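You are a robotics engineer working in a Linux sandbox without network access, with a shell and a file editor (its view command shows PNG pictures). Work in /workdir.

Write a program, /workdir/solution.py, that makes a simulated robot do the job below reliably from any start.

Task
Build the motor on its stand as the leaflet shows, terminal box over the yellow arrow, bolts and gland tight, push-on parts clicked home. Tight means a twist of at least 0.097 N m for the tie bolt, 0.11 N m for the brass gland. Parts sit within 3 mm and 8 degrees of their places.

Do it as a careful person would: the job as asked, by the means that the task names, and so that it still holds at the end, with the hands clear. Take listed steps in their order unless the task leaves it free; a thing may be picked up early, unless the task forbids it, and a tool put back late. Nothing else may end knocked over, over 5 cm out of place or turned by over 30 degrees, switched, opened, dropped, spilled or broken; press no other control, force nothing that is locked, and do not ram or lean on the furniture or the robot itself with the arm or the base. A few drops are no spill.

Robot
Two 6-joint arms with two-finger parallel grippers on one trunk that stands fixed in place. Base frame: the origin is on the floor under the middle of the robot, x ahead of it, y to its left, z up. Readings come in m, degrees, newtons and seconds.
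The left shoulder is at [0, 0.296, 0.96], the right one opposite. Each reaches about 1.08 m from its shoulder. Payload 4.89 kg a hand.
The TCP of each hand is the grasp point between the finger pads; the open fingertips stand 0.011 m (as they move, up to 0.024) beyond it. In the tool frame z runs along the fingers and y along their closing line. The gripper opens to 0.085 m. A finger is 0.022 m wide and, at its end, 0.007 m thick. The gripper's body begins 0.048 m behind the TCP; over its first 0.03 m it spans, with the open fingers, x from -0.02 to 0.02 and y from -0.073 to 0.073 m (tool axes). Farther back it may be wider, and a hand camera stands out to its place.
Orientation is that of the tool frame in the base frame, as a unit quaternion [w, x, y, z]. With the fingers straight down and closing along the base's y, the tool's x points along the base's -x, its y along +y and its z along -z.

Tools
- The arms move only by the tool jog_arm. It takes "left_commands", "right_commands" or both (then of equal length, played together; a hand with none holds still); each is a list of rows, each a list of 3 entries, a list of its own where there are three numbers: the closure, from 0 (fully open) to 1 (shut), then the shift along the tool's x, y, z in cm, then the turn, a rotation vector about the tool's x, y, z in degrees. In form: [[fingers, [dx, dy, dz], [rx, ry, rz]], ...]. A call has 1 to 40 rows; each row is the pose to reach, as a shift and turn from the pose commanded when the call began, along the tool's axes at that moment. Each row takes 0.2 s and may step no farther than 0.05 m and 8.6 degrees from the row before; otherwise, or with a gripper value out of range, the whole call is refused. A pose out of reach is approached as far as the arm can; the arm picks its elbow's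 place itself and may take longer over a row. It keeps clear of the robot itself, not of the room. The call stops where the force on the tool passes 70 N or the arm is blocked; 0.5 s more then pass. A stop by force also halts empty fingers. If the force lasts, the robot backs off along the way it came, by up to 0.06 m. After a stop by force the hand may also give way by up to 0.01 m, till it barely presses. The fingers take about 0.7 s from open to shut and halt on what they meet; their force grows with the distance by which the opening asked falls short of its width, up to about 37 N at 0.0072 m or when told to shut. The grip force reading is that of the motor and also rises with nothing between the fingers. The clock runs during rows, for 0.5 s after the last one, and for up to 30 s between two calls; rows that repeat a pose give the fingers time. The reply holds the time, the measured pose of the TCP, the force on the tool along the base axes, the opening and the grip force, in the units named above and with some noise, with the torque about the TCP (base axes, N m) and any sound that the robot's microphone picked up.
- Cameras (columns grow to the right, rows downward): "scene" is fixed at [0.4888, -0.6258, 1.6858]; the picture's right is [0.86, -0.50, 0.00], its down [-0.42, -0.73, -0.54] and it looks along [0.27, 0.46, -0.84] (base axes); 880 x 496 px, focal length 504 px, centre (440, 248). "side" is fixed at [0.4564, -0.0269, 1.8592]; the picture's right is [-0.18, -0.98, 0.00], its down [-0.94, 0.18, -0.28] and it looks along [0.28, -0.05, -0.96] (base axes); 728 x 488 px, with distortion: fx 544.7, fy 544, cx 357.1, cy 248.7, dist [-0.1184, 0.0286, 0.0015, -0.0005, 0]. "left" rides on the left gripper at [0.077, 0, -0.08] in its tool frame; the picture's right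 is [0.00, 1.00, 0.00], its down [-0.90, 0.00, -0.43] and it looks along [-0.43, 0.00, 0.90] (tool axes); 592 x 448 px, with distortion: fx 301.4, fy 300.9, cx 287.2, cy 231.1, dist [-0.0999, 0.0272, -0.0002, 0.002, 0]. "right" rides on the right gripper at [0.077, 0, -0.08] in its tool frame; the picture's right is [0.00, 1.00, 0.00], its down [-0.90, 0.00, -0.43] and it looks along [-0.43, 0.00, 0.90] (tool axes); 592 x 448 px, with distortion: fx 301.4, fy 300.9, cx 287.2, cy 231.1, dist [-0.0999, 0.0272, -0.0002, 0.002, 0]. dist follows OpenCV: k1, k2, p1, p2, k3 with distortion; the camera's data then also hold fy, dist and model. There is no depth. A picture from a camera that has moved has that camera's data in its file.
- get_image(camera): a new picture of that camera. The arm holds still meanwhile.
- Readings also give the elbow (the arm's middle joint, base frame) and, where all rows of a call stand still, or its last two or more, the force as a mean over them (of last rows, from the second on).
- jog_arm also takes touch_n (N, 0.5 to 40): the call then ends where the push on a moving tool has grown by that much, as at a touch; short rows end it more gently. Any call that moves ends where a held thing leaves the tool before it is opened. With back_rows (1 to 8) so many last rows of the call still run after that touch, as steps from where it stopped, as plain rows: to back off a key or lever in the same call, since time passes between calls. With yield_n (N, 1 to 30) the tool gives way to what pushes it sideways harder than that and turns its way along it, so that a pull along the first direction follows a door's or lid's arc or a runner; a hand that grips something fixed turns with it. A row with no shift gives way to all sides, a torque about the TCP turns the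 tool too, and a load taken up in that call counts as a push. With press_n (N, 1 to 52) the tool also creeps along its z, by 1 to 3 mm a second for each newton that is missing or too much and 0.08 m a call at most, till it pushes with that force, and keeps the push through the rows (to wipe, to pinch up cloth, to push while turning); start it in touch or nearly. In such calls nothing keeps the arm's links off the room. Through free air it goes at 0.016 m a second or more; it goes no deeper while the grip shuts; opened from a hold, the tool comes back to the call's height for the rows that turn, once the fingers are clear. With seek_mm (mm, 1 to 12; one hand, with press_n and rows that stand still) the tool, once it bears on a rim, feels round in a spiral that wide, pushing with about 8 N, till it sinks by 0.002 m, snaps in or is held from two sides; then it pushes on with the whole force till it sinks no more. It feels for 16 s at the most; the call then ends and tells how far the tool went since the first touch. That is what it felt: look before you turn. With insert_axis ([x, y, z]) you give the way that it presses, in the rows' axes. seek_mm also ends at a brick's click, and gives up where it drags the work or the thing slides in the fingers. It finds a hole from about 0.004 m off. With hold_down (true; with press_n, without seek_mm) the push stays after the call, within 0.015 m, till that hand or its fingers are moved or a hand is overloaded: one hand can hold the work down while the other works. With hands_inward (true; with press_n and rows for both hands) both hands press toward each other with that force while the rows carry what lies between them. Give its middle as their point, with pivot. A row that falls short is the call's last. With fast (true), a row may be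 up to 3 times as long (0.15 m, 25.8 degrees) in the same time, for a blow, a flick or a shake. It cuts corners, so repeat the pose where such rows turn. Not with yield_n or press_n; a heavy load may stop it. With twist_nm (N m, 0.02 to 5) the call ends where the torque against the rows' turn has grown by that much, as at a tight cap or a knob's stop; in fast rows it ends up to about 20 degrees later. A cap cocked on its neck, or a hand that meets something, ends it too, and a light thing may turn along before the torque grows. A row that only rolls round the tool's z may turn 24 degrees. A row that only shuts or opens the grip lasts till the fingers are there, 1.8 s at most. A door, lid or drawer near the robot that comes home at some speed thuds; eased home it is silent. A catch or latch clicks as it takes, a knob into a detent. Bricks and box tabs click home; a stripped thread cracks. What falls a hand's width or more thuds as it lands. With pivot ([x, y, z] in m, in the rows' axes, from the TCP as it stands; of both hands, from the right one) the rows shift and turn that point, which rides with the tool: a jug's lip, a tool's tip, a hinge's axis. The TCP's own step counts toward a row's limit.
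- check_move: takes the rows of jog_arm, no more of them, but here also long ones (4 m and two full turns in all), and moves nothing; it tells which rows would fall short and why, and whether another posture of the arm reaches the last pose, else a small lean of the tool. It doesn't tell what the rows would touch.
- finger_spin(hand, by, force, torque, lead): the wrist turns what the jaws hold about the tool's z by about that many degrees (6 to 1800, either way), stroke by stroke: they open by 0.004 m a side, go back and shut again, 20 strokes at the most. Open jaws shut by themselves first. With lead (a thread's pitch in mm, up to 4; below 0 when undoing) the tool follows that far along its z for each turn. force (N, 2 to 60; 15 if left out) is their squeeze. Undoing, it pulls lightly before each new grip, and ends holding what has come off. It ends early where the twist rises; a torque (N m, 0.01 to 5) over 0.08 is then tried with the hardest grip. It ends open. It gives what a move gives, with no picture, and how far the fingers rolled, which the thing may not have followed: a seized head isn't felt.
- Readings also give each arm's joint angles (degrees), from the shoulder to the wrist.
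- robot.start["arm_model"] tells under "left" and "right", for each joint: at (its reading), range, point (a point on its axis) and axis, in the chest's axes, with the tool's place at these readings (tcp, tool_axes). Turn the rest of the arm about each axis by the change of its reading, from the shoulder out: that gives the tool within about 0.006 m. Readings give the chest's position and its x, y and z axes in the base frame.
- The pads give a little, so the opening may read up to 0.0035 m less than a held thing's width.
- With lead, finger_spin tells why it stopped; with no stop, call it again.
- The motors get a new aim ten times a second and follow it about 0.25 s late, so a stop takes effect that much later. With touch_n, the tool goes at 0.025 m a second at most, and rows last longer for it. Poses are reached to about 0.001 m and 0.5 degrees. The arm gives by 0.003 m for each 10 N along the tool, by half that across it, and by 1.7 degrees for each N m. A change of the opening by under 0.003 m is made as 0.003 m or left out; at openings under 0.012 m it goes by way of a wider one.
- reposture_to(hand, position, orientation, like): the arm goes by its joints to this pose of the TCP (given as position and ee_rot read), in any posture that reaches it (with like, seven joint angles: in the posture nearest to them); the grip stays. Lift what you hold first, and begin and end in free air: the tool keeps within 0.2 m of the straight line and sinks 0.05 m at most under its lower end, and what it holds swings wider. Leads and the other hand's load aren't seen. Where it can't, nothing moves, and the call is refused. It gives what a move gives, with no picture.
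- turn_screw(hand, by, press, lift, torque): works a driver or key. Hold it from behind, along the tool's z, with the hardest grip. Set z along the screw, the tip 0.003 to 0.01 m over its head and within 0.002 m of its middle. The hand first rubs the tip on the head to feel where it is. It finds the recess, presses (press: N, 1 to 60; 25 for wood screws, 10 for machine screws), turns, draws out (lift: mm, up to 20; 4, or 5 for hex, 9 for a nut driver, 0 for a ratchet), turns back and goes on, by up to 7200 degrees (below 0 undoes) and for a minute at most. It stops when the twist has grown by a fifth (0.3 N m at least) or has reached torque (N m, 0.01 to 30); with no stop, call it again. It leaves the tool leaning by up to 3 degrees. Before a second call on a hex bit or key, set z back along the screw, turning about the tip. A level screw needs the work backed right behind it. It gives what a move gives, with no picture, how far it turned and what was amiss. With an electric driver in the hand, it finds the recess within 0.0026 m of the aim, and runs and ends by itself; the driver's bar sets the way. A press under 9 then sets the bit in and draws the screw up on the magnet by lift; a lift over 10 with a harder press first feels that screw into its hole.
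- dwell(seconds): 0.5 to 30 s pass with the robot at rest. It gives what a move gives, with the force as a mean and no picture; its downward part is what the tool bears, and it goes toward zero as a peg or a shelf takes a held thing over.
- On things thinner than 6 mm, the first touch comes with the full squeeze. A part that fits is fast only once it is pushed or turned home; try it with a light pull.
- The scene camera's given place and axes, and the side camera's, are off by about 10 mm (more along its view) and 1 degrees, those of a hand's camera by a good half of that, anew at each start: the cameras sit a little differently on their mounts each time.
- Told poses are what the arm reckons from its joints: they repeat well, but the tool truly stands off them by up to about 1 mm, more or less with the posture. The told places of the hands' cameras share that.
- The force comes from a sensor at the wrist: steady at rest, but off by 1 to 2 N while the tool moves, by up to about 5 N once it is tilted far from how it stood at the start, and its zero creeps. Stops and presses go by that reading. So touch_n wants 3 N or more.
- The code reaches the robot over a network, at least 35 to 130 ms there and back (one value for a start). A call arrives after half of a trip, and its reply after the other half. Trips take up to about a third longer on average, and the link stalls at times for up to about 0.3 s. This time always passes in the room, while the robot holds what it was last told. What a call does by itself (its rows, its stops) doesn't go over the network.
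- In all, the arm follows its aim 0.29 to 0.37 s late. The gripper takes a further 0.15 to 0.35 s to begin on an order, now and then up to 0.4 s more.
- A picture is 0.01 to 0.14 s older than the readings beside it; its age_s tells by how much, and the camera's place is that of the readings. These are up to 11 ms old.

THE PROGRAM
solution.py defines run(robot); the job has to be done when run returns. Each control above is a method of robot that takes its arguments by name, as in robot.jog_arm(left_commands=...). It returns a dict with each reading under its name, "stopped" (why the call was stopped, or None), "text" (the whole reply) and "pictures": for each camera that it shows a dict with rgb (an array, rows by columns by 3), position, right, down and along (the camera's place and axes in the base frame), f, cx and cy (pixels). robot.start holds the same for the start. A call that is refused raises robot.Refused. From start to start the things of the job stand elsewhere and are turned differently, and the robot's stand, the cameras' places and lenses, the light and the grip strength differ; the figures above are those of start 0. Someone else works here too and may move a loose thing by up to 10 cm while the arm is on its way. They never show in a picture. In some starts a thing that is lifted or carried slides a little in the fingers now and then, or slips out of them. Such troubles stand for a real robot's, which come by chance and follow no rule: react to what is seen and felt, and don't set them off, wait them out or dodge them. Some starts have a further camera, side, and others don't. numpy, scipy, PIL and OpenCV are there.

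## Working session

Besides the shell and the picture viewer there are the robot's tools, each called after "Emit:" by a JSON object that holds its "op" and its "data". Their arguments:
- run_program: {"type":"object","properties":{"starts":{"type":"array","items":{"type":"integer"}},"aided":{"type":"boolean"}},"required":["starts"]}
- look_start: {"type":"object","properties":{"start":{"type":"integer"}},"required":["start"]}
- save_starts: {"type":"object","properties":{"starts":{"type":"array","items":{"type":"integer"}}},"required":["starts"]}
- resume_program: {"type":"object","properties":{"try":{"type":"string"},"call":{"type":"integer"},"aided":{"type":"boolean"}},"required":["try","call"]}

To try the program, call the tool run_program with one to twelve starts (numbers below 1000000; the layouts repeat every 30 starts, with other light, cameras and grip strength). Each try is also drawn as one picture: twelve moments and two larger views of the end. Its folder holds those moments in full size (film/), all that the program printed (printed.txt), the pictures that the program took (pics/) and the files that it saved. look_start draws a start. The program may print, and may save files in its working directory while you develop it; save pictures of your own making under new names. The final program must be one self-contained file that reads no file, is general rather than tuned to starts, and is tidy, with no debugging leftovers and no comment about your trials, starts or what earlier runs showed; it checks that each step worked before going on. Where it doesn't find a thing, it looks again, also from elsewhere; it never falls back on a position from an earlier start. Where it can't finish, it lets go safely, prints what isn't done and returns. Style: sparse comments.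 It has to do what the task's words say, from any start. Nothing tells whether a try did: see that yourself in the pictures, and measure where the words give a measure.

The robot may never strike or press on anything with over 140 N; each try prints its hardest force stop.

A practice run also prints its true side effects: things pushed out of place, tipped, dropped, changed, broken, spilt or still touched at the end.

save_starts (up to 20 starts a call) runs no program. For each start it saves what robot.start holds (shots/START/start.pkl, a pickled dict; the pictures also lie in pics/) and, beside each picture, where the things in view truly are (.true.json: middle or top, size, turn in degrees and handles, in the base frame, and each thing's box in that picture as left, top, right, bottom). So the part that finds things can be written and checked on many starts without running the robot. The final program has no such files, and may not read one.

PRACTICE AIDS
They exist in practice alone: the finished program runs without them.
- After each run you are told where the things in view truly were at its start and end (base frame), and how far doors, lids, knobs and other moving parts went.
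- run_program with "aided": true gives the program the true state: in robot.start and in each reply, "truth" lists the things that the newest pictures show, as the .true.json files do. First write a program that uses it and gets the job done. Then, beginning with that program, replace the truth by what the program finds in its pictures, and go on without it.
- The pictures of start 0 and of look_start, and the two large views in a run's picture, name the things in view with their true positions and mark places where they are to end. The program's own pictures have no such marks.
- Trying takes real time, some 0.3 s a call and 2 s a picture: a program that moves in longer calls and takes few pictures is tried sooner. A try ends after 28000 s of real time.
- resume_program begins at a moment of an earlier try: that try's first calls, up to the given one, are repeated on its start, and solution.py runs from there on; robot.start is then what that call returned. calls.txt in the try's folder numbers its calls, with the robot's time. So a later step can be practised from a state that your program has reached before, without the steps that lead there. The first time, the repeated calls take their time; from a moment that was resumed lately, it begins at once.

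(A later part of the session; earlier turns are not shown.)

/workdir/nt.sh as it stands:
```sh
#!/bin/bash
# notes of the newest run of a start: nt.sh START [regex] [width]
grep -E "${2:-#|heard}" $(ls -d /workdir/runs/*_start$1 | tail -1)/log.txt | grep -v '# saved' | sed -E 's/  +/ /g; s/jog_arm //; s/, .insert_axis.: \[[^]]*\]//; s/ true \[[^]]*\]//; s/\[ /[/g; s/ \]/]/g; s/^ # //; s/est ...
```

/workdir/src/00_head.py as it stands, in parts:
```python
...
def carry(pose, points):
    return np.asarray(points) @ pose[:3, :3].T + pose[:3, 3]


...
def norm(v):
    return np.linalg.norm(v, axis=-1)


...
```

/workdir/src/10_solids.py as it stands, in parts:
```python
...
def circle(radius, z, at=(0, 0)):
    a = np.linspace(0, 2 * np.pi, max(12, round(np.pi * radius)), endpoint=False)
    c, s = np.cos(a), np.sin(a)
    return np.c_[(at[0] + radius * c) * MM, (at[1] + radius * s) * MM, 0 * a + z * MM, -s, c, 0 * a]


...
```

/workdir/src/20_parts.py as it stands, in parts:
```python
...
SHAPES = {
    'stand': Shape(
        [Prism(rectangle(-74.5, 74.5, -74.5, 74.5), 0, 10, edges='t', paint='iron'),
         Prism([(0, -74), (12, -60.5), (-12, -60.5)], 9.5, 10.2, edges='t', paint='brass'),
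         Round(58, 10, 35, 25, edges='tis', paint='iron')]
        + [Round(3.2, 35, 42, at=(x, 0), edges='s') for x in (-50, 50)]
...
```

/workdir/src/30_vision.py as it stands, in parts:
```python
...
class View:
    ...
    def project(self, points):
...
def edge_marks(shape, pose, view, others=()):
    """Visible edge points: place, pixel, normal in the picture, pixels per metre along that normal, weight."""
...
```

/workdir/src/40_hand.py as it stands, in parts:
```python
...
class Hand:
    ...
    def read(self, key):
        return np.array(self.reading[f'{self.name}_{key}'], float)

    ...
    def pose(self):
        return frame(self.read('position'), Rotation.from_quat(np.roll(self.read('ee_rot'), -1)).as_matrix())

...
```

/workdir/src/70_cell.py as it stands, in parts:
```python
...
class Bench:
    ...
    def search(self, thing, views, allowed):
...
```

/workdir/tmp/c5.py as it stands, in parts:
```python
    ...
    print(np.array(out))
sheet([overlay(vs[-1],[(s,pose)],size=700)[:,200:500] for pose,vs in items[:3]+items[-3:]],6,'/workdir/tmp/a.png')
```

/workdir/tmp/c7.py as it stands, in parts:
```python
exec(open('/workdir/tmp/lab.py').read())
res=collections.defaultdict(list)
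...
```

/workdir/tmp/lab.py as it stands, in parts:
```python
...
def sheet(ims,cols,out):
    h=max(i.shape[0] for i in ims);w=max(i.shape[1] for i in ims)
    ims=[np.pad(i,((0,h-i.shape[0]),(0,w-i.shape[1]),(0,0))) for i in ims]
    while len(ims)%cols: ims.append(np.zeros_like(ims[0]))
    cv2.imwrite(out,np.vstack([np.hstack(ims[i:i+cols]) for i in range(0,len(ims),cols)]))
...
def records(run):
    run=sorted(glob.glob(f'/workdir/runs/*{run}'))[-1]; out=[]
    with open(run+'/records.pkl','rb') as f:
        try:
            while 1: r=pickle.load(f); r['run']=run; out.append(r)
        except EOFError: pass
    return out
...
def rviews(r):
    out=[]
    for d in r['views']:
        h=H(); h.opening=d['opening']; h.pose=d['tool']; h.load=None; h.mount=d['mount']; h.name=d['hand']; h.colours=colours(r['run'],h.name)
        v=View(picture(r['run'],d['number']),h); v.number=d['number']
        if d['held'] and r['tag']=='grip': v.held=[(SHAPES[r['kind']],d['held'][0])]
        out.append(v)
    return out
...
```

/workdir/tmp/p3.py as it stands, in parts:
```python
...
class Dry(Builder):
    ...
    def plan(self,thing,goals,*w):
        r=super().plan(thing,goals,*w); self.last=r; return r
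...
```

Emit:
{"op": "run_program", "data": {"starts": [122,126,139,135,144,120,125,149], "aided": true}}

```text
start 122: the program ran to its end; ended at 3724 s after 1782 calls; force stops 0; side effects: none; picture: runs/027_start122/film.png
truly, at the start (base frame, m): motor flange middle [0.814, 0.276, 0.735], turned -21.0 degrees; stator frame middle [1.004, 0.255, 0.765], turned 80.0 degrees; rear shield middle [0.721, 0.441, 0.738], turned -104.0 degrees; small rotor middle [0.778, 0.056, 0.813], turned -155.0 degrees; sealed bearing middle [0.727, -0.095, 0.752], turned -91.0 degrees; sealed bearing middle [0.726, -0.155, 0.752], turned -91.0 degrees; preload washer middle [0.726, -0.215, 0.749], turned -91.0 degrees; shaft seal middle [0.725, -0.27, 0.751], turned -91.0 degrees; motor capacitor middle [0.704, 0.04, 0.753], turned -129.0 degrees; terminal block middle [0.729, -0.314, 0.752], turned -92.0 degrees; tie bolt middle [0.911, -0.177, 0.784], turned -91.0 degrees; tie bolt middle [0.911, -0.225, 0.784], turned -91.0 degrees; tie bolt middle [0.91, -0.273, 0.784], turned -91.0 degrees; tie bolt middle [0.909, -0.321, 0.784], turned -91.0 degrees; brass gland middle [0.844, -0.08, 0.745], turned 179.0 degrees; terminal box lid middle [0.699, -0.428, 0.736], turned 152.0 degrees
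truly, at the end (base frame, m): motor flange middle [0.87, 0.05, 0.77], turned 0.0 degrees; stator frame middle [0.848, 0.069, 0.808], turned -90.0 degrees; rear shield middle [0.87, 0.049, 0.856], turned 179.0 degrees; small rotor middle [0.87, 0.049, 0.825], turned -161.0 degrees; sealed bearing middle [0.87, 0.05, 0.778], turned -75.0 degrees; sealed bearing middle [0.87, 0.049, 0.853], turned -43.0 degrees; preload washer middle [0.87, 0.05, 0.86], turned -58.0 degrees; shaft seal middle [0.871, 0.049, 0.873], turned -71.0 degrees; motor capacitor middle [0.871, 0.124, 0.804], turned 156.0 degrees; terminal block middle [0.789, 0.05, 0.811], turned -90.0 degrees; tie bolt middle [0.905, 0.014, 0.819], turned -74.0 degrees; tie bolt middle [0.835, 0.085, 0.819], turned -124.0 degrees; tie bolt middle [0.906, 0.085, 0.819], turned -68.0 degrees; tie bolt middle [0.834, 0.015, 0.819], turned -72.0 degrees; brass gland middle [0.789, 0.008, 0.828], turned 150.0 degrees; terminal box lid middle [0.789, 0.05, 0.823], turned 90.0 degrees
The motor is built.

start 126: the program ran to its end; ended at 2644 s after 913 calls; force stops 0; side effects: none; picture: runs/027_start126/film.png
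truly, at the start (base frame, m): motor flange middle [0.758, 0.344, 0.735], turned -66.0 degrees; stator frame middle [0.944, 0.305, 0.765], turned 169.0 degrees; rear shield middle [0.753, 0.527, 0.738], turned -42.0 degrees; small rotor middle [0.754, 0.005, 0.747], turned 93.0 degrees; sealed bearing middle [0.673, -0.068, 0.752], turned -88.0 degrees; sealed bearing middle [0.675, -0.128, 0.752], turned -88.0 degrees; preload washer middle [0.676, -0.188, 0.749], turned -88.0 degrees; shaft seal middle [0.678, -0.243, 0.751], turned -88.0 degrees; motor capacitor middle [0.937, -0.299, 0.74], turned 87.0 degrees; terminal block middle [0.783, 0.224, 0.742], turned 69.0 degrees; tie bolt middle [0.86, -0.142, 0.784], turned -88.0 degrees; tie bolt middle [0.862, -0.19, 0.784], turned -88.0 degrees; tie bolt middle [0.863, -0.238, 0.784], turned -88.0 degrees; tie bolt middle [0.865, -0.286, 0.784], turned -88.0 degrees; brass gland middle [0.932, -0.33, 0.735], turned 76.0 degrees; terminal box lid middle [0.701, 0.162, 0.736], turned 41.0 degrees
truly, at the end (base frame, m): motor flange middle [0.82, 0.1, 0.77], turned -90.0 degrees; stator frame middle [0.798, 0.119, 0.808], turned -91.0 degrees; rear shield middle [0.82, 0.1, 0.856], turned -91.0 degrees; small rotor middle [0.82, 0.1, 0.825], turned -117.0 degrees; sealed bearing middle [0.82, 0.1, 0.778], turned -76.0 degrees; sealed bearing middle [0.82, 0.1, 0.853], turned -98.0 degrees; preload washer middle [0.819, 0.1, 0.86], turned -67.0 degrees; shaft seal middle [0.82, 0.1, 0.873], turned -60.0 degrees; motor capacitor middle [0.821, 0.174, 0.804], turned -99.0 degrees; terminal block middle [0.739, 0.101, 0.811], turned 89.0 degrees; tie bolt middle [0.855, 0.064, 0.819], turned -134.0 degrees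; tie bolt middle [0.785, 0.135, 0.819], turned -176.0 degrees; tie bolt middle [0.856, 0.135, 0.819], turned -128.0 degrees; tie bolt middle [0.784, 0.065, 0.819], turned -66.0 degrees; brass gland middle [0.738, 0.059, 0.828], turned 149.0 degrees; terminal box lid middle [0.739, 0.101, 0.823], turned 89.0 degrees
Trouble: the left arm refused: row 1 steps farther than a row can; nothing moved.
Trouble: the capacitor sits badly in the fingers.
The motor is built.

start 139: the program ran to its end; ended at 3282 s after 1365 calls; force stops 0; side effects: none; picture: runs/027_start139/film.png
truly, at the start (base frame, m): motor flange middle [0.725, 0.383, 0.735], turned -37.0 degrees; stator frame middle [0.944, 0.279, 0.765], turned 36.0 degrees; rear shield middle [0.756, 0.583, 0.738], turned 27.0 degrees; small rotor middle [0.69, 0.168, 0.813], turned 147.0 degrees; sealed bearing middle [0.725, 0.002, 0.752], turned -93.0 degrees; sealed bearing middle [0.722, -0.058, 0.752], turned -93.0 degrees; preload washer middle [0.719, -0.118, 0.749], turned -93.0 degrees; shaft seal middle [0.716, -0.172, 0.751], turned -93.0 degrees; motor capacitor middle [0.981, -0.295, 0.753], turned -137.0 degrees; terminal block middle [0.761, 0.163, 0.736], turned 114.0 degrees; tie bolt middle [0.906, -0.087, 0.784], turned -93.0 degrees; tie bolt middle [0.903, -0.135, 0.784], turned -93.0 degrees; tie bolt middle [0.901, -0.183, 0.784], turned -93.0 degrees; tie bolt middle [0.899, -0.23, 0.784], turned -93.0 degrees; brass gland middle [0.766, 0.08, 0.735], turned 111.0 degrees; terminal box lid middle [0.978, -0.127, 0.736], turned -103.0 degrees
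truly, at the end (base frame, m): motor flange middle [0.87, 0.15, 0.77], turned -91.0 degrees; stator frame middle [0.848, 0.169, 0.808], turned -91.0 degrees; rear shield middle [0.87, 0.15, 0.856], turned -1.0 degrees; small rotor middle [0.87, 0.15, 0.825], turned 148.0 degrees; sealed bearing middle [0.87, 0.15, 0.778], turned -91.0 degrees; sealed bearing middle [0.87, 0.15, 0.853], turned -103.0 degrees; preload washer middle [0.869, 0.15, 0.86], turned -148.0 degrees; shaft seal middle [0.87, 0.15, 0.873], turned -70.0 degrees; motor capacitor middle [0.87, 0.224, 0.804], turned 177.0 degrees; terminal block middle [0.789, 0.151, 0.811], turned -91.0 degrees; tie bolt middle [0.905, 0.114, 0.819], turned -144.0 degrees; tie bolt middle [0.835, 0.185, 0.819], turned -116.0 degrees; tie bolt middle [0.906, 0.185, 0.819], turned 165.0 degrees; tie bolt middle [0.834, 0.115, 0.819], turned -134.0 degrees; brass gland middle [0.788, 0.109, 0.828], turned 150.0 degrees; terminal box lid middle [0.789, 0.151, 0.823], turned -90.0 degrees
Trouble: the left arm refused: row 1 steps farther than a row can; nothing moved.
Trouble: the left arm refused: row 1 steps farther than a row can; nothing moved.
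The motor is built.

start 135: the program ran to its end; ended at 3090 s after 1352 calls; force stops 0; side effects: none; picture: runs/027_start135/film.png
truly, at the start (base frame, m): motor flange middle [0.731, 0.142, 0.735], turned 163.0 degrees; stator frame middle [0.916, 0.289, 0.765], turned 8.0 degrees; rear shield middle [0.753, 0.292, 0.738], turned -8.0 degrees; small rotor middle [0.823, -0.236, 0.757], turned 126.0 degrees; sealed bearing middle [0.735, -0.06, 0.752], turned -90.0 degrees; sealed bearing middle [0.735, -0.12, 0.752], turned -90.0 degrees; preload washer middle [0.735, -0.18, 0.749], turned -90.0 degrees; shaft seal middle [0.735, -0.235, 0.751], turned -90.0 degrees; motor capacitor middle [0.862, 0.004, 0.753], turned 122.0 degrees; terminal block middle [0.666, -0.213, 0.742], turned 100.0 degrees; tie bolt middle [0.92, -0.14, 0.784], turned -90.0 degrees; tie bolt middle [0.92, -0.188, 0.784], turned -90.0 degrees; tie bolt middle [0.92, -0.236, 0.784], turned -90.0 degrees; tie bolt middle [0.92, -0.284, 0.784], turned -90.0 degrees; brass gland middle [0.996, -0.256, 0.735], turned -32.0 degrees; terminal box lid middle [1.044, -0.063, 0.736], turned 4.0 degrees
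truly, at the end (base frame, m): motor flange middle [0.87, 0.1, 0.77], turned 180.0 degrees; stator frame middle [0.848, 0.119, 0.808], turned -91.0 degrees; rear shield middle [0.87, 0.1, 0.856], turned -1.0 degrees; small rotor middle [0.87, 0.099, 0.825], turned -148.0 degrees; sealed bearing middle [0.87, 0.1, 0.778], turned -76.0 degrees; sealed bearing middle [0.87, 0.1, 0.853], turned -27.0 degrees; preload washer middle [0.87, 0.099, 0.86], turned -70.0 degrees; shaft seal middle [0.726, -0.245, 0.746], turned -46.0 degrees; motor capacitor middle [0.871, 0.174, 0.804], turned -29.0 degrees; terminal block middle [0.789, 0.101, 0.811], turned 89.0 degrees; tie bolt middle [0.905, 0.064, 0.819], turned -133.0 degrees; tie bolt middle [0.835, 0.136, 0.819], turned -117.0 degrees; tie bolt middle [0.906, 0.135, 0.819], turned -125.0 degrees; tie bolt middle [0.834, 0.065, 0.819], turned -133.0 degrees; brass gland middle [0.789, 0.059, 0.828], turned 150.0 degrees; terminal box lid middle [0.789, 0.101, 0.823], turned 90.0 degrees
Trouble: the left arm refused: row 1 steps farther than a row can; nothing moved.
Trouble: the fingers did not close on the seal.
Trouble: the fingers did not close on the seal.
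Trouble: the fingers did not close on the seal.
Trouble: the fingers did not close on the seal.
Trouble: the fingers did not close on the seal.
Trouble: the fingers did not close on the seal.
Trouble: the fingers did not close on the seal.
Trouble: the fingers did not close on the seal.
Stopped, as the fingers did not close on the seal. Not done: seal, fan, collar, cowl.

start 144: the program ran to its end; ended at 3500 s after 1490 calls; force stops 0; side effects: none; picture: runs/027_start144/film.png
truly, at the start (base frame, m): motor flange middle [0.752, 0.218, 0.735], turned 161.0 degrees; stator frame middle [0.935, 0.318, 0.765], turned 93.0 degrees; rear shield middle [0.762, 0.441, 0.738], turned 123.0 degrees; small rotor middle [0.831, -0.216, 0.757], turned -168.0 degrees; sealed bearing middle [0.735, -0.06, 0.752], turned -90.0 degrees; sealed bearing middle [0.735, -0.12, 0.752], turned -90.0 degrees; preload washer middle [0.735, -0.18, 0.749], turned -90.0 degrees; shaft seal middle [0.735, -0.235, 0.751], turned -90.0 degrees; motor capacitor middle [1.026, -0.075, 0.753], turned -54.0 degrees; terminal block middle [0.984, -0.069, 0.736], turned -84.0 degrees; tie bolt middle [0.92, -0.14, 0.784], turned -90.0 degrees; tie bolt middle [0.92, -0.188, 0.784], turned -90.0 degrees; tie bolt middle [0.92, -0.236, 0.784], turned -90.0 degrees; tie bolt middle [0.92, -0.284, 0.784], turned -90.0 degrees; brass gland middle [0.668, -0.05, 0.735], turned -95.0 degrees; terminal box lid middle [0.74, 0.034, 0.736], turned 36.0 degrees
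truly, at the end (base frame, m): motor flange middle [0.87, 0.1, 0.77], turned 180.0 degrees; stator frame middle [0.848, 0.119, 0.808], turned -91.0 degrees; rear shield middle [0.87, 0.099, 0.856], turned 89.0 degrees; small rotor middle [0.87, 0.099, 0.825], turned 52.0 degrees; sealed bearing middle [0.87, 0.099, 0.778], turned -76.0 degrees; sealed bearing middle [0.87, 0.099, 0.853], turned -46.0 degrees; preload washer middle [0.87, 0.099, 0.86], turned -151.0 degrees; shaft seal middle [0.87, 0.099, 0.873], turned -74.0 degrees; motor capacitor middle [0.871, 0.174, 0.804], turned -115.0 degrees; terminal block middle [0.789, 0.101, 0.811], turned -91.0 degrees; tie bolt middle [0.905, 0.064, 0.819], turned -132.0 degrees; tie bolt middle [0.835, 0.135, 0.819], turned -122.0 degrees; tie bolt middle [0.906, 0.135, 0.819], turned 110.0 degrees; tie bolt middle [0.834, 0.065, 0.819], turned -128.0 degrees; brass gland middle [0.788, 0.059, 0.828], turned 149.0 degrees; terminal box lid middle [0.789, 0.101, 0.823], turned 89.0 degrees
Trouble: the lid is not in its place.
Trouble: the seal is not in its place.
The motor is built.

start 120: the program ran to its end; ended at 2715 s after 932 calls; force stops 0; side effects: none; picture: runs/027_start120/film.png
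truly, at the start (base frame, m): motor flange middle [0.966, 0.023, 0.735], turned 176.0 degrees; stator frame middle [0.918, 0.201, 0.765], turned 170.0 degrees; rear shield middle [0.751, 0.278, 0.738], turned 91.0 degrees; small rotor middle [0.706, -0.012, 0.813], turned -164.0 degrees; sealed bearing middle [0.663, -0.154, 0.752], turned -86.0 degrees; sealed bearing middle [0.667, -0.213, 0.752], turned -86.0 degrees; preload washer middle [0.671, -0.273, 0.749], turned -86.0 degrees; shaft seal middle [0.674, -0.328, 0.751], turned -86.0 degrees; motor capacitor middle [0.87, -0.503, 0.753], turned 171.0 degrees; terminal block middle [0.927, -0.397, 0.736], turned 101.0 degrees; tie bolt middle [0.853, -0.221, 0.784], turned -86.0 degrees; tie bolt middle [0.856, -0.269, 0.784], turned -86.0 degrees; tie bolt middle [0.859, -0.317, 0.784], turned -86.0 degrees; tie bolt middle [0.862, -0.365, 0.784], turned -86.0 degrees; brass gland middle [0.756, -0.091, 0.735], turned -121.0 degrees; terminal box lid middle [0.977, -0.155, 0.736], turned -5.0 degrees
truly, at the end (base frame, m): motor flange middle [0.82, 0.0, 0.77], turned 180.0 degrees; stator frame middle [0.798, 0.019, 0.808], turned -90.0 degrees; rear shield middle [0.82, 0.0, 0.856], turned 90.0 degrees; small rotor middle [0.82, 0.0, 0.825], turned -154.0 degrees; sealed bearing middle [0.82, 0.0, 0.778], turned -90.0 degrees; sealed bearing middle [0.82, 0.0, 0.853], turned 34.0 degrees; preload washer middle [0.82, -0.001, 0.86], turned -71.0 degrees; shaft seal middle [0.82, 0.0, 0.873], turned -62.0 degrees; motor capacitor middle [0.82, 0.074, 0.804], turned -83.0 degrees; terminal block middle [0.739, 0.0, 0.811], turned 90.0 degrees; tie bolt middle [0.855, -0.036, 0.819], turned -136.0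 degrees; tie bolt middle [0.785, 0.035, 0.819], turned -116.0 degrees; tie bolt middle [0.856, 0.035, 0.819], turned -128.0 degrees; tie bolt middle [0.784, -0.035, 0.819], turned -66.0 degrees; brass gland middle [0.739, -0.042, 0.828], turned 30.0 degrees; terminal box lid middle [0.739, 0.0, 0.823], turned -90.0 degrees
Trouble: the fingers did not close on the capacitor.
Trouble: the capacitor is not in its place.
The motor is built.

start 125: the program ran to its end; ended at 2447 s after 842 calls; force stops 0; side effects: none; picture: runs/027_start125/film.png
truly, at the start (base frame, m): motor flange middle [0.744, 0.393, 0.735], turned 17.0 degrees; stator frame middle [0.948, 0.322, 0.765], turned -32.0 degrees; rear shield middle [0.713, 0.556, 0.738], turned -5.0 degrees; small rotor middle [0.971, 0.108, 0.747], turned 47.0 degrees; sealed bearing middle [0.685, 0.04, 0.752], turned -90.0 degrees; sealed bearing middle [0.685, -0.02, 0.752], turned -90.0 degrees; preload washer middle [0.685, -0.08, 0.749], turned -90.0 degrees; shaft seal middle [0.685, -0.135, 0.751], turned -90.0 degrees; motor capacitor middle [0.789, 0.071, 0.763], turned -22.0 degrees; terminal block middle [0.684, 0.145, 0.742], turned 87.0 degrees; tie bolt middle [0.87, -0.04, 0.784], turned -90.0 degrees; tie bolt middle [0.87, -0.088, 0.784], turned -90.0 degrees; tie bolt middle [0.87, -0.136, 0.784], turned -90.0 degrees; tie bolt middle [0.87, -0.184, 0.784], turned -90.0 degrees; brass gland middle [0.921, -0.068, 0.735], turned -54.0 degrees; terminal box lid middle [1.03, -0.137, 0.736], turned 75.0 degrees
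truly, at the end (base frame, m): motor flange middle [0.82, 0.2, 0.77], turned 0.0 degrees; stator frame middle [0.798, 0.219, 0.808], turned -91.0 degrees; rear shield middle [0.821, 0.199, 0.856], turned -1.0 degrees; small rotor middle [0.82, 0.199, 0.825], turned -13.0 degrees; sealed bearing middle [0.82, 0.199, 0.778], turned -75.0 degrees; sealed bearing middle [0.82, 0.199, 0.853], turned -116.0 degrees; preload washer middle [0.82, 0.199, 0.86], turned -57.0 degrees; shaft seal middle [0.82, 0.199, 0.873], turned -59.0 degrees; motor capacitor middle [0.821, 0.274, 0.804], turned -99.0 degrees; terminal block middle [0.739, 0.2, 0.811], turned 89.0 degrees; tie bolt middle [0.855, 0.164, 0.819], turned -132.0 degrees; tie bolt middle [0.785, 0.235, 0.819], turned -116.0 degrees; tie bolt middle [0.856, 0.235, 0.819], turned 173.0 degrees; tie bolt middle [0.784, 0.164, 0.819], turned -126.0 degrees; brass gland middle [0.739, 0.158, 0.828], turned 149.0 degrees; terminal box lid middle [0.739, 0.2, 0.823], turned 89.0 degrees
The motor is built.

start 149: the program ran to its end; ended at 2490 s after 886 calls; force stops 0; side effects: none; picture: runs/027_start149/film.png
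truly, at the start (base frame, m): motor flange middle [0.702, 0.322, 0.735], turned 105.0 degrees; stator frame middle [0.929, 0.293, 0.765], turned -150.0 degrees; rear shield middle [0.731, 0.575, 0.738], turned 93.0 degrees; small rotor middle [0.747, -0.005, 0.754], turned -68.0 degrees; sealed bearing middle [0.685, -0.06, 0.752], turned -90.0 degrees; sealed bearing middle [0.685, -0.12, 0.752], turned -90.0 degrees; preload washer middle [0.685, -0.18, 0.749], turned -90.0 degrees; shaft seal middle [0.685, -0.235, 0.751], turned -90.0 degrees; motor capacitor middle [0.897, -0.087, 0.763], turned -156.0 degrees; terminal block middle [0.772, 0.207, 0.741], turned -76.0 degrees; tie bolt middle [0.87, -0.14, 0.784], turned -90.0 degrees; tie bolt middle [0.87, -0.188, 0.784], turned -90.0 degrees; tie bolt middle [0.87, -0.236, 0.784], turned -90.0 degrees; tie bolt middle [0.87, -0.284, 0.784], turned -90.0 degrees; brass gland middle [0.634, -0.365, 0.735], turned -12.0 degrees; terminal box lid middle [0.966, -0.102, 0.736], turned -94.0 degrees
truly, at the end (base frame, m): motor flange middle [0.82, 0.099, 0.77], turned 90.0 degrees; stator frame middle [0.798, 0.119, 0.808], turned -90.0 degrees; rear shield middle [0.82, 0.099, 0.856], turned 90.0 degrees; small rotor middle [0.82, 0.099, 0.825], turned -72.0 degrees; sealed bearing middle [0.82, 0.099, 0.778], turned -75.0 degrees; sealed bearing middle [0.82, 0.1, 0.853], turned -27.0 degrees; preload washer middle [0.82, 0.099, 0.86], turned -72.0 degrees; shaft seal middle [0.821, 0.099, 0.873], turned -60.0 degrees; motor capacitor middle [0.82, 0.174, 0.804], turned 129.0 degrees; terminal block middle [0.739, 0.1, 0.811], turned -90.0 degrees; tie bolt middle [0.855, 0.064, 0.819], turned -128.0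 degrees; tie bolt middle [0.785, 0.135, 0.819], turned -180.0 degrees; tie bolt middle [0.856, 0.135, 0.819], turned -128.0 degrees; tie bolt middle [0.784, 0.064, 0.819], turned -67.0 degrees; brass gland middle [0.739, 0.058, 0.828], turned 149.0 degrees; terminal box lid middle [0.739, 0.1, 0.823], turned -90.0 degrees
Trouble: the left arm refused: row 1 steps farther than a row can; nothing moved.
The motor is built.
```

```bash
cd /workdir; grep -h '# cpu' runs/027*/log.txt; cat > tr.sh <<'E'
#!/bin/bash
# context of troubles: tr.sh START BEFORE AFTER [regex] [max]
grep -v -E '# (held|axis|tidied|saved|wrench)' $(ls -d /workdir/runs/*_start$1 | tail -1)/log.txt | grep -m ${5:-99} -B$2 -A$3 -E "${4:-TROUBLE}" | sed -E 's/  +/ /g; s/jog_arm //; s/, .insert_axis.: \[[^]]*\]//; s/\[ /[/g; s/ \]/]/g; s/^ # //; s/est-true/e/; s/ \(.* hand\)//' | cut -c1-200
E
chmod +x tr.sh; for s in 126 139 135 149; do echo == $s; ./tr.sh $s 5 1 REFUSED; done
```

```text
   # cpu 177 real 2798 rss 321
   # cpu 168 real 4092 rss 313
   # cpu 166 real 2530 rss 320
   # cpu 184 real 2576 rss 309
   # cpu 200 real 3186 rss 296
   # cpu 225 real 3465 rss 359
   # cpu 221 real 3805 rss 339
   # cpu 174 real 2467 rss 317
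== 126
512 1718s finger_spin l {'hand': 'left', 'by': 720, 'torque': 0.1, 'lead': 1.0} p [784.2 64.6 886.8] F [1.3 1.1 0.] o 22.5 g 0 fingers rolled: 720.0 | strokes: 5
513 1731s finger_spin l {'hand': 'left', 'by': 720, 'torque': 0.1, 'lead': 1.0} p [783.8 64.1 886.9] F [1.1 0.6 -0.8] o 22.5 g 0 the twist at the wrist rose to the torque asked for fingers rolled: 8.0
514 1732s l 1 p [783.8 64.1 886.9] F [0.9 0.9 -0.6] o 22.5 g 0 
515 1733s l 2 p [783.8 64.1 886.9] F [1.2 0.9 -0.6] o 22.5 g 0 
516 1735s l 18 p [784.2 63.4 886.7] F [0.9 0.8 -0.4] o 22.5 g 0 left hand out of reach, approached as far as the arm can: row 10 (row 10: joint 6 at its end (1 is at the shoulder); short by 0.001 m an
REFUSED row 1 steps farther than a row can; nothing moved
TROUBLE the left arm refused: row 1 steps farther than a row can; nothing moved
== 139
926 2068s finger_spin l {'hand': 'left', 'by': 720, 'torque': 0.1, 'lead': 1.0} p [906. 185.4 885.9] F [0.2 0.2 0.8] o 22.4 g 0 fingers rolled: 720.0 | strokes: 5
927 2080s finger_spin l {'hand': 'left', 'by': 720, 'torque': 0.1, 'lead': 1.0} p [906. 185.5 886.] F [-0.1 -0.2 0.5] o 22.4 g 0 the twist at the wrist rose to the torque asked for fingers rolled: 8.0
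928 2081s l 1 p [906. 185.5 886.] F [0.3 0.1 0.6] o 22.4 g 0 
929 2082s l 2 p [906. 185.5 886.] F [0.3 -0.1 0.7] o 22.4 g 0 
930 2085s l 18 p [906.1 183.2 886.3] F [0.1 -0.1 0.9] o 22.4 g 0 left hand out of reach, approached as far as the arm can: row 9 (row 9: joint 6 at its end (1 is at the shoulder); short by 0.002 m and
REFUSED row 1 steps farther than a row can; nothing moved
TROUBLE the left arm refused: row 1 steps farther than a row can; nothing moved
--
1010 2400s finger_spin l {'hand': 'left', 'by': 720, 'torque': 0.1, 'lead': 1.0} p [834.9 115.5 888.8] F [1. -0.3 1.] o 22.4 g 0 fingers rolled: 720.0 | strokes: 5
1011 2413s finger_spin l {'hand': 'left', 'by': 720, 'torque': 0.1, 'lead': 1.0} p [834.5 115.2 888.7] F [1. -0.6 0.9] o 22.1 g 0 the twist at the wrist rose to the torque asked for fingers rolled: 8.
1012 2414s l 1 p [834.5 115.2 888.7] F [1. -0.4 0.9] o 22.1 g 0 
1013 2415s l 2 p [834.5 115.2 888.7] F [0.9 -0.4 1.1] o 22.1 g 0 
1014 2418s l 18 p [834.3 114. 888.5] F [0.4 0.5 -0.3] o 22.1 g 0 left hand out of reach, approached as far as the arm can: row 9 (row 9: joint 6 at its end (1 is at the shoulder); short by 0.001 m and
REFUSED row 1 steps farther than a row can; nothing moved
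TROUBLE the left arm refused: row 1 steps farther than a row can; nothing moved
== 135
999 2260s finger_spin l {'hand': 'left', 'by': 720, 'torque': 0.1, 'lead': 1.0} p [835.2 64.5 887.] F [-0.2 0.5 -1.6] o 22.6 g 0 fingers rolled: 720.0 | strokes: 5
1000 2272s finger_spin l {'hand': 'left', 'by': 720, 'torque': 0.1, 'lead': 1.0} p [835.1 64.6 886.9] F [-1. 0.4 -1.2] o 22.6 g 0 the twist at the wrist rose to the torque asked for fingers rolled: 9.
1001 2273s l 1 p [835.1 64.6 886.9] F [-1. 0.5 -1.4] o 22.6 g 0 
1002 2274s l 2 p [835.1 64.6 886.9] F [-1.2 0.5 -1.2] o 22.6 g 0 
1003 2277s l 18 p [835. 64.2 887.3] F [-0.3 0.8 -1.3] o 22.6 g 0 left hand out of reach, approached as far as the arm can: row 10 (row 10: joint 6 at its end (1 is at the shoulder); short by 0.001 m a
REFUSED row 1 steps farther than a row can; nothing moved
TROUBLE the left arm refused: row 1 steps farther than a row can; nothing moved
== 149
517 1648s finger_spin l {'hand': 'left', 'by': 720, 'torque': 0.1, 'lead': 1.0} p [784. 63.7 885.8] F [-0.1 0.3 -0.1] o 22.4 g 0 fingers rolled: 720.0 | strokes: 5
518 1662s finger_spin l {'hand': 'left', 'by': 720, 'torque': 0.1, 'lead': 1.0} p [784. 63.7 886.1] F [-0.2 0.1 -0.3] o 22.8 g 0 the twist at the wrist rose to the torque asked for fingers rolled: 30.
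519 1663s l 1 p [784. 63.7 886.1] F [-0.1 0.1 -0.4] o 22.8 g 0 
520 1664s l 2 p [784. 63.7 886.1] F [0. 0.2 -0.2] o 22.8 g 0 
521 1666s l 18 p [783.9 62.9 886.1] F [-0.1 0.7 -0.1] o 22.8 g 0 left hand out of reach, approached as far as the arm can: row 6 (row 6: joint 6 at its end (1 is at the shoulder); short by 0.001 m and
REFUSED row 1 steps farther than a row can; nothing moved
TROUBLE the left arm refused: row 1 steps farther than a row can; nothing moved
```

```bash
cd /workdir; ./nt.sh 135 '#' | awk '/DONE 15/,0' | grep -v -E '^(held|axis)' | head -24; ./tr.sh 135 8 0 'close on the seal' 2
```

```text
DONE 15
plan seal left 5.64 lean 8 width 22 8.0 8.0 direct [871. 99.9 869.]
confirm seal 1.12 pics 146,147 e [0.2 0.1 -0.7] tilt 1.2/0 yaw -0.1/-90.0 [22. 30.]
tidied seal e [-0. 0.4 0.] tilt 0.0/0 yaw -0.1/-90.0 [22. 30.]
plan seal left 5.52 lean 8 width 22 8.0 8.0 direct [871. 99.9 869.]
TROUBLE the fingers did not close on the seal
plan seal left 5.52 lean 8 width 22 8.0 8.0 direct [871. 99.9 869.]
confirm seal 0 pics 148,149 NONE
search seal 1.22 pics 150,151,152 e [-0.1 -0. 0.1] tilt 89.9/90 yaw -46.8/-47.0 [6. 36.]
plan seal right 24.25 lean 38 width 22 8.0 8.0 direct [871. 99.9 876.]
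confirm seal 1.15 pics 153,154 e [0.6 0.7 -0.5] tilt 91.7/90 yaw 41.8/-47.0 [6. 36.]
tidied seal e [0.1 0.2 -0.] tilt 90.0/90 yaw -47.1/-47.0 [6. 36.]
plan seal right 23.56 lean 38 width 22 8.0 8.0 direct [871. 99.9 876.]
TROUBLE the fingers did not close on the seal
plan seal right 23.56 lean 38 width 22 8.0 8.0 direct [871. 99.9 876.]
confirm seal 1.21 pics 155,156 e [-0.5 -1.3 -1.6] tilt 94.3/90 yaw -136.2/-46.0 [6. 36.]
tidied seal e [0.2 -0.4 -0.] tilt 90.0/90 yaw 134.2/-46.0 [6. 36.]
plan seal right 24.25 lean 38 width 22 8.0 8.0 direct [871. 99.9 876.]
TROUBLE the fingers did not close on the seal
plan seal right 24.25 lean 38 width 22 8.0 8.0 direct [871. 99.9 876.]
confirm seal 1.13 pics 157,158 e [0.6 0. -0.4] tilt 92.2/90 yaw -135.3/-45.0 [6. 36.]
tidied seal e [0. -0.5 -0.] tilt 90.0/90 yaw 135.2/-45.0 [6. 36.]
plan seal right 23.56 lean 38 width 22 8.0 8.0 direct [871. 99.9 876.]
TROUBLE the fingers did not close on the seal
1245 2874s l 5 p [733.1 -232.5 805.4] F [-1.1 1. -1.7] o 37.7 g 0 
1246 2876s l 9 p [733.3 -232.3 804.9] F [-0.3 1.4 -1.9] o 37.7 g 0 
1247 2880s l 13 {'touch_n': 7} p [732.1 -232.1 775.4] F [-0.4 1. -1.4] o 37.7 g 0 
1248 2881s l 1 p [732.5 -232. 782.8] F [-2.6 3.6 9.2] o 0.0 g 28 
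1249 2882s l 2 p [732.4 -232.1 782.8] F [-3.2 3.7 9.7] o 0.0 g 28 
1250 2884s l 1 p [732.3 -232. 782.1] F [-0.5 0.7 -1.6] o 38.1 g 0 
1251 2885s l 2 p [732.3 -232. 782.2] F [-0.4 1. -1.9] o 38.1 g 0 
1252 2887s l 7 p [732.1 -233.3 815.1] F [-0.8 0.9 -2.3] o 38.1 g 0 
TROUBLE the fingers did not close on the seal
--
1271 2929s r 14 p [736.1 -235.2 793.1] F [0.6 1. 0.3] o 37.7 g 0 
1272 2931s r 9 p [736.8 -235.4 793.] F [0.7 1.1 0.6] o 37.7 g 0 
1273 2935s r 14 {'touch_n': 7} p [736.6 -234.9 762.4] F [1. 0.6 0.7] o 37.7 g 0 
1274 2936s r 1 p [736.4 -234.5 762.7] F [-0.1 2.2 0.8] o 15.9 g 38 
1275 2937s r 2 p [736.5 -234.6 762.7] F [0.2 2.3 1.1] o 15.9 g 38 
1276 2939s r 1 p [736. -235.5 762.6] F [0.8 0.9 0.6] o 38.1 g 0 
1277 2940s r 2 p [736. -235.5 762.6] F [1. 0.7 0.5] o 38.1 g 0 
1278 2942s r 7 p [736. -235.4 802.3] F [0.9 0.9 -0.1] o 38.1 g 0 
TROUBLE the fingers did not close on the seal
```

```bash
cd /workdir; cat > tmp/ov.py <<'E'
exec(open('/workdir/tmp/lab.py').read())
# ov.py RUN pic... : crops round the fitted pose in the records that use these pictures
want=[int(a) for a in sys.argv[2:]]; ims={}
for r in records(sys.argv[1]):
    for i,d in enumerate(r['views']):
        if d['number'] in want and d['number'] not in ims:
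            v=rviews(dict(r,views=[d]))[0]; v.held=[]
            p=r['pose'] if r['pose'] is not None else r['before']
            c=v.project(carry(p,SHAPES[r['kind']].middle)); h=max(45,1.6*SHAPES[r['kind']].reach*301/norm(v.pose[:3,3]-p[:3,3])); s=200/h
            M=np.array([[-s,0,s*(c[0]+h)],[0,-s,s*(c[1]+h)]])
            im=cv2.warpAffine(v.rgb[...,::-1].copy(),M,(400,400),flags=cv2.INTER_CUBIC); im=(255*(im/255.)**0.75).astype(np.uint8)
            if r['pose'] is not None:
                for q in edge_marks(SHAPES[r['kind']],p,v)[1]@M[:,:2].T+M[:,2]: cv2.circle(im,(int(q[0]*8),int(q[1]*8)),7,(0,0,255),-1,cv2.LINE_AA,3)
            cv2.putText(im,f"{d['number']} {r['tag']}",(4,16),0,0.55,(0,255,255),1); ims[d['number']]=im
sheet([ims[k] for k in want if k in ims],min(4,len(ims)),'/workdir/tmp/a.png')
E
python tmp/ov.py 027_start135 146 147 148 149 153 154 155 156; grep -h -A9 'plan seal' runs/027*/log.txt | grep -E "touch_n': 7" -A2 | sed -E 's/  +/ /g' | cut -c1-130 | head -40
```

```text
793 2423s jog_arm r 13 {'touch_n': 7} p [ 674.9 -328.5 773.8] F [-0.3 -1. 0.7] o 38.4 g 0 
794 2425s jog_arm r 1 p [ 674.9 -328.5 773.9] F [-0.7 -0.2 1.1] o 21.1 g 33 
795 2426s jog_arm r 2 p [ 674.9 -328.5 773.9] F [-0.7 -0.3 0.5] o 21.6 g 33 
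--
1645 3430s jog_arm l 14 {'touch_n': 7} p [ 719.7 -267.3 774.8] F [3.1 1. 0.8] o 38.4 g 0 
1646 3432s jog_arm l 1 p [ 719.7 -267.4 775. ] F [3.3 1.5 1.2] o 21.3 g 39 
1647 3433s jog_arm l 2 p [ 719.7 -267.4 775. ] F [3.1 1.4 1.2] o 21.6 g 39 
--
709 2177s jog_arm l 13 {'touch_n': 7} p [ 685.7 -134.8 773. ] F [-0.5 1.4 1.3] o 38.0 g 0 
710 2178s jog_arm l 1 p [ 685.5 -134.7 773. ] F [-1. 1.6 0.9] o 21.2 g 36 
711 2179s jog_arm l 2 p [ 685.5 -134.7 772.9] F [-0.9 1.7 0.6] o 21.6 g 36 
--
775 2363s jog_arm l 13 {'touch_n': 7} p [ 678.7 -243.4 773.6] F [ 1.3 1.3 -1.1] o 37.6 g 0 
776 2365s jog_arm l 1 p [ 678.7 -243.4 773.6] F [ 1.7 1.2 -1. ] o 21.6 g 36 
777 2366s jog_arm l 2 p [ 678.7 -243.4 773.6] F [ 1.4 1.3 -1.1] o 22.1 g 36 
--
1247 2880s jog_arm l 13 {'touch_n': 7} p [ 732.1 -232.1 775.4] F [-0.4 1. -1.4] o 37.7 g 0 
1248 2881s jog_arm l 1 p [ 732.5 -232. 782.8] F [-2.6 3.6 9.2] o 0.0 g 28 
1249 2882s jog_arm l 2 p [ 732.4 -232.1 782.8] F [-3.2 3.7 9.7] o 0.0 g 28 
--
1273 2935s jog_arm r 14 {'touch_n': 7} p [ 736.6 -234.9 762.4] F [1. 0.6 0.7] o 37.7 g 0 
1274 2936s jog_arm r 1 p [ 736.4 -234.5 762.7] F [-0.1 2.2 0.8] o 15.9 g 38 
1275 2937s jog_arm r 2 p [ 736.5 -234.6 762.7] F [0.2 2.3 1.1] o 15.9 g 38 
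--
1285 2959s jog_arm r 13 {'touch_n': 7} p [ 716.4 -255.7 763.4] F [-0.2 -1.1 -1.4] o 38.1 g 0 
1286 2960s jog_arm r 1 p [ 716.5 -255.7 763.5] F [-0.3 -1.3 -0.9] o 14.4 g 38 
1287 2961s jog_arm r 2 p [ 716.5 -255.7 763.5] F [-0.1 -1.3 -1. ] o 14.1 g 38 
--
1297 2982s jog_arm r 13 {'touch_n': 7} p [ 736.7 -235.9 762.6] F [0.7 0.9 0.4] o 38.1 g 0 
1298 2984s jog_arm r 1 p [ 736.2 -235.3 762.7] F [-1.2 2.7 0.5] o 15.5 g 38 
1299 2985s jog_arm r 2 p [ 736.2 -235.3 762.7] F [-0.8 2.9 1.5] o 15.5 g 38 
--
1309 3007s jog_arm r 13 {'touch_n': 7} p [ 716.7 -254.8 763.4] F [-0.2 -1. -1. ] o 38.1 g 0 
1310 3008s jog_arm r 1 p [ 716.6 -254.8 763.6] F [-0.5 -0.8 -0.4] o 14.4 g 37 
1311 3010s jog_arm r 2 p [ 716.7 -254.8 763.6] F [-0.5 -0.8 -0.5] o 14.4 g 38 
--
1321 3031s jog_arm r 13 {'touch_n': 7} p [ 736.7 -235.3 763.3] F [0.9 0.9 0.5] o 38.5 g 0 
1322 3032s jog_arm r 1 p [ 736.6 -235.2 763.5] F [0.8 1.1 1.2] o 15.5 g 38 
1323 3034s jog_arm r 2 p [ 736.6 -235.2 763.5] F [0.7 1.2 0.6] o 15.5 g 38 
--
```

View /workdir/tmp/a.png

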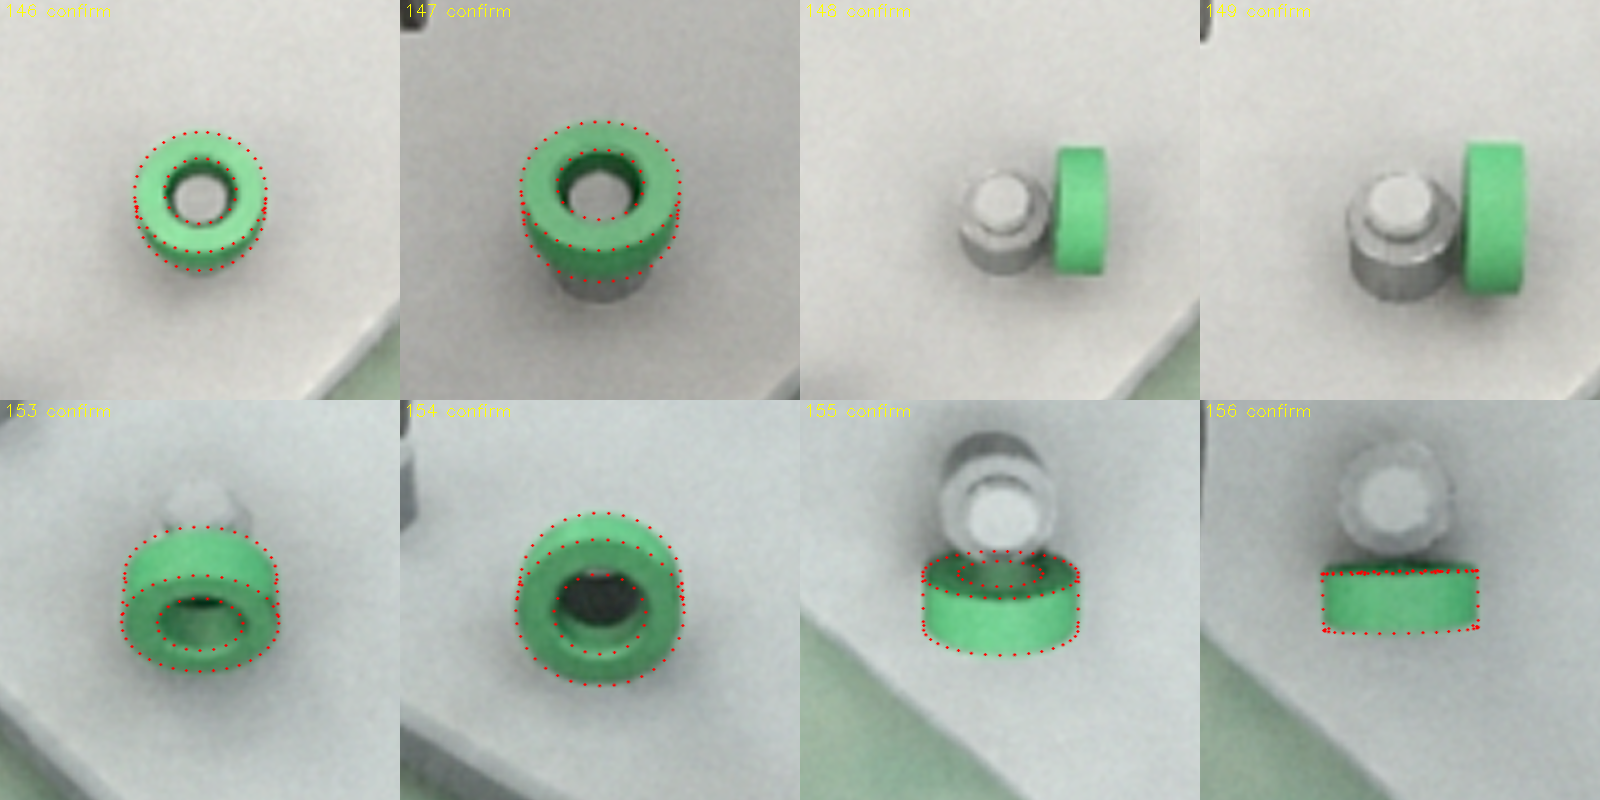

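```bash
cd /workdir; python - <<'E'
import glob,re,numpy as np
def tip(o): return np.sqrt(57.15**2-(o/2-4.9)**2)-31.9
top={'washer':751,'collar':755,'seal':755,'bearing':757,'second':757}
res={}
for f in sorted(glob.glob('runs/02[4-7]*/log.txt')):
    L=open(f).read().split('\n'); plan=None
    for i,l in enumerate(L):
        m=re.search(r'# plan (\w+).* lean (\d+) width (\d+)',l)
        if m: plan=m.groups()
        if "'touch_n': 7" in l and plan and plan[0] in top:
            z=float(re.search(r'p \[(.*?)\]',l).group(1).split()[2]); o=float(re.search(r' o ([\d.]+)',L[i+2]).group(1))
            res.setdefault(plan[0],[]).append(f"{top[plan[0]]-(z-tip(float(plan[2]))*np.cos(np.radians(int(plan[1])))):.1f}/{plan[1]}/{o}")
for k,v in res.items(): print(k,*v)
E
./tr.sh 126 14 0 'sits badly'; ./tr.sh 120 9 0 'close on the cap'; ./tr.sh 120 22 3 'capacitor is not in' | grep -v -E '^[0-9]+ ([0-9]+s [lr] [0-9]+ p|image)'
```

```text
bearing 4.7/0/32.0 4.7/0/31.9 5.3/0/31.9 5.0/0/32.0 5.0/0/31.9 5.4/0/32.1 4.3/0/31.9 5.0/0/31.9 5.5/0/32.0 5.5/0/31.9 5.3/0/31.8 5.4/0/32.0 4.7/0/32.0 4.8/0/32.1
second 6.1/0/32.0 -64.5/15/13.3 6.9/8/31.9 7.5/0/31.9 -64.8/22/13.2 6.6/0/32.0 7.3/8/31.9 7.4/0/32.1 -64.4/22/13.2 7.0/0/31.9 -63.9/0/13.2 6.4/8/31.9 -64.7/22/13.2 7.4/0/32.0 -64.2/15/12.8 6.3/0/31.9 -63.9/22/12.8 6.6/8/31.8 -64.4/22/13.3 7.0/0/32.0 -64.3/30/12.8 7.7/8/32.0 -65.1/22/13.3 6.9/0/32.1 -64.4/22/12.7
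washer 3.9/0/29.6 5.3/15/29.9 3.4/0/29.5 4.7/0/29.6 3.7/8/29.9 4.6/0/29.5 4.0/0/30.0 4.6/8/30.0 4.1/0/29.6 4.0/0/29.6 4.7/8/29.6 4.0/0/29.6 3.9/0/29.6 4.4/0/29.5
seal 6.3/0/21.6 6.1/0/21.6 4.3/15/21.6 6.9/0/21.6 6.3/0/22.1 4.3/8/0.0 12.2/38/15.9 11.2/38/14.1 12.0/38/15.5 11.2/38/14.4 11.3/38/15.5 10.8/38/14.4 11.0/38/15.5 6.2/0/21.6 4.1/8/22.1 7.2/0/22.0
collar 5.2/8/18.7 6.7/0/18.7 3.8/15/18.8 6.2/0/18.8 4.8/8/18.9 4.3/8/18.9 4.3/15/18.7 4.4/8/18.8
582 1883s l 19 p [628.7 33.3 882.4] F [0.9 2.2 1.2] o 46.4 g 0 
583 image left 109
584 1885s l 6 p [612.1 51.3 797.6] F [1. 2.7 1.1] o 46.4 g 0 
585 image left 110
confirm capacitor 0.96 pics 109,110 e [0.7 -1. 0.2] tilt 89.5/90 yaw -134.7/-135.0 true [651. 15. 740.] [-5. 35.]
plan capacitor left 17.65 lean 45 width 30 8.0 8.0 direct [819.6 173.9 776.]
586 1892s l 9 p [630.7 34.7 782.] F [1.4 2.9 1.7] o 46.4 g 0 
587 1895s l 9 p [631.2 34.6 781.4] F [0.8 2.6 1.1] o 46.4 g 0 
588 1898s l 13 {'touch_n': 7} p [631.2 34.7 751.2] F [1.5 2.1 1.7] o 46.4 g 0 
589 1899s l 1 p [631.1 34.7 751.3] F [1.7 2.1 1.6] o 30.0 g 36 
590 1900s l 2 p [631.1 34.7 751.3] F [1.7 1.9 1.7] o 30.0 g 36 
591 1902s l 6 p [631.2 34.8 776.6] F [1.1 2.1 0.] o 30.0 g 36 
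592 image left 111
grip capacitor 0.4 turned 0.13 [0.1 -0. 0.8] pics 111 e [1.4 -1.1 1.1] tilt 89.9/90 yaw -99.6/-135.0 true [651. 15. 765.] [20. 60.]
TROUBLE the capacitor sits badly in the fingers
plan capacitor right 6.57 lean 8 width 30 8.0 8.0 direct [819.1 74.3 778.]
561 1825s r 5 p [867.7 -502. 825.1] F [-0.3 -0.1 1.] o 46.4 g 0 
562 1827s r 9 p [868.2 -502.7 825.3] F [0.5 -0.4 1.1] o 46.4 g 0 
563 1831s r 14 {'touch_n': 7} p [867.4 -502.1 794.9] F [0.1 -0.7 0.6] o 46.4 g 0 
564 1832s r 1 p [867.4 -502.1 794.9] F [0.3 -0.4 1.] o 0.0 g 27 
565 1834s r 2 p [867.3 -502.1 794.9] F [0.2 -0.3 0.6] o 0.0 g 27 
566 1835s r 1 p [867.3 -502.1 794.9] F [0. -0.1 0.8] o 46.0 g 0 
567 1836s r 2 p [867.4 -502.1 794.9] F [0.3 -0.4 0.9] o 46.0 g 0 
568 1838s r 7 p [867.4 -501.8 834.8] F [0. -0.6 0.3] o 46.0 g 0 
TROUBLE the fingers did not close on the capacitor
grip capacitor 1.01 turned 0.45 [0.8 -0.2 -0.4] pics 107 e [0.3 -0.3 -0.9] tilt 0.5/0 yaw -14.9/171.0 true [792. -475. 778.] [25. 81.]
grip capacitor 0.91 turned 0.23 [0.1 0.1 -0.4] pics 109 e [-0.7 1.7 -1.1] tilt 0.2/0 yaw 90.6/-83.0 true [819. 73. 856.] [103. 159.]
guide stator 0.7 850.26 [-1.5 -0.2 0.] pics 108,109 e [-0.5 0.2 0.] tilt 0.0/0 yaw -90.1/-90.0 true [797. 19. 808.] [43. 123.]
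601 1910s r 20 {'touch_n': 6} p [818.5 71.3 848.4] F [1.7 2.3 0.7] o 29.5 g 33 
felt -0.77
seated capacitor 0.88 [0.9 4.7 0.1] pics 110,111 e [1. 5.1 0.2] tilt 10.5/0 yaw 90.7/-83.0 true [819. 74. 804.] [51. 107.]
TROUBLE the capacitor is not in its place
```

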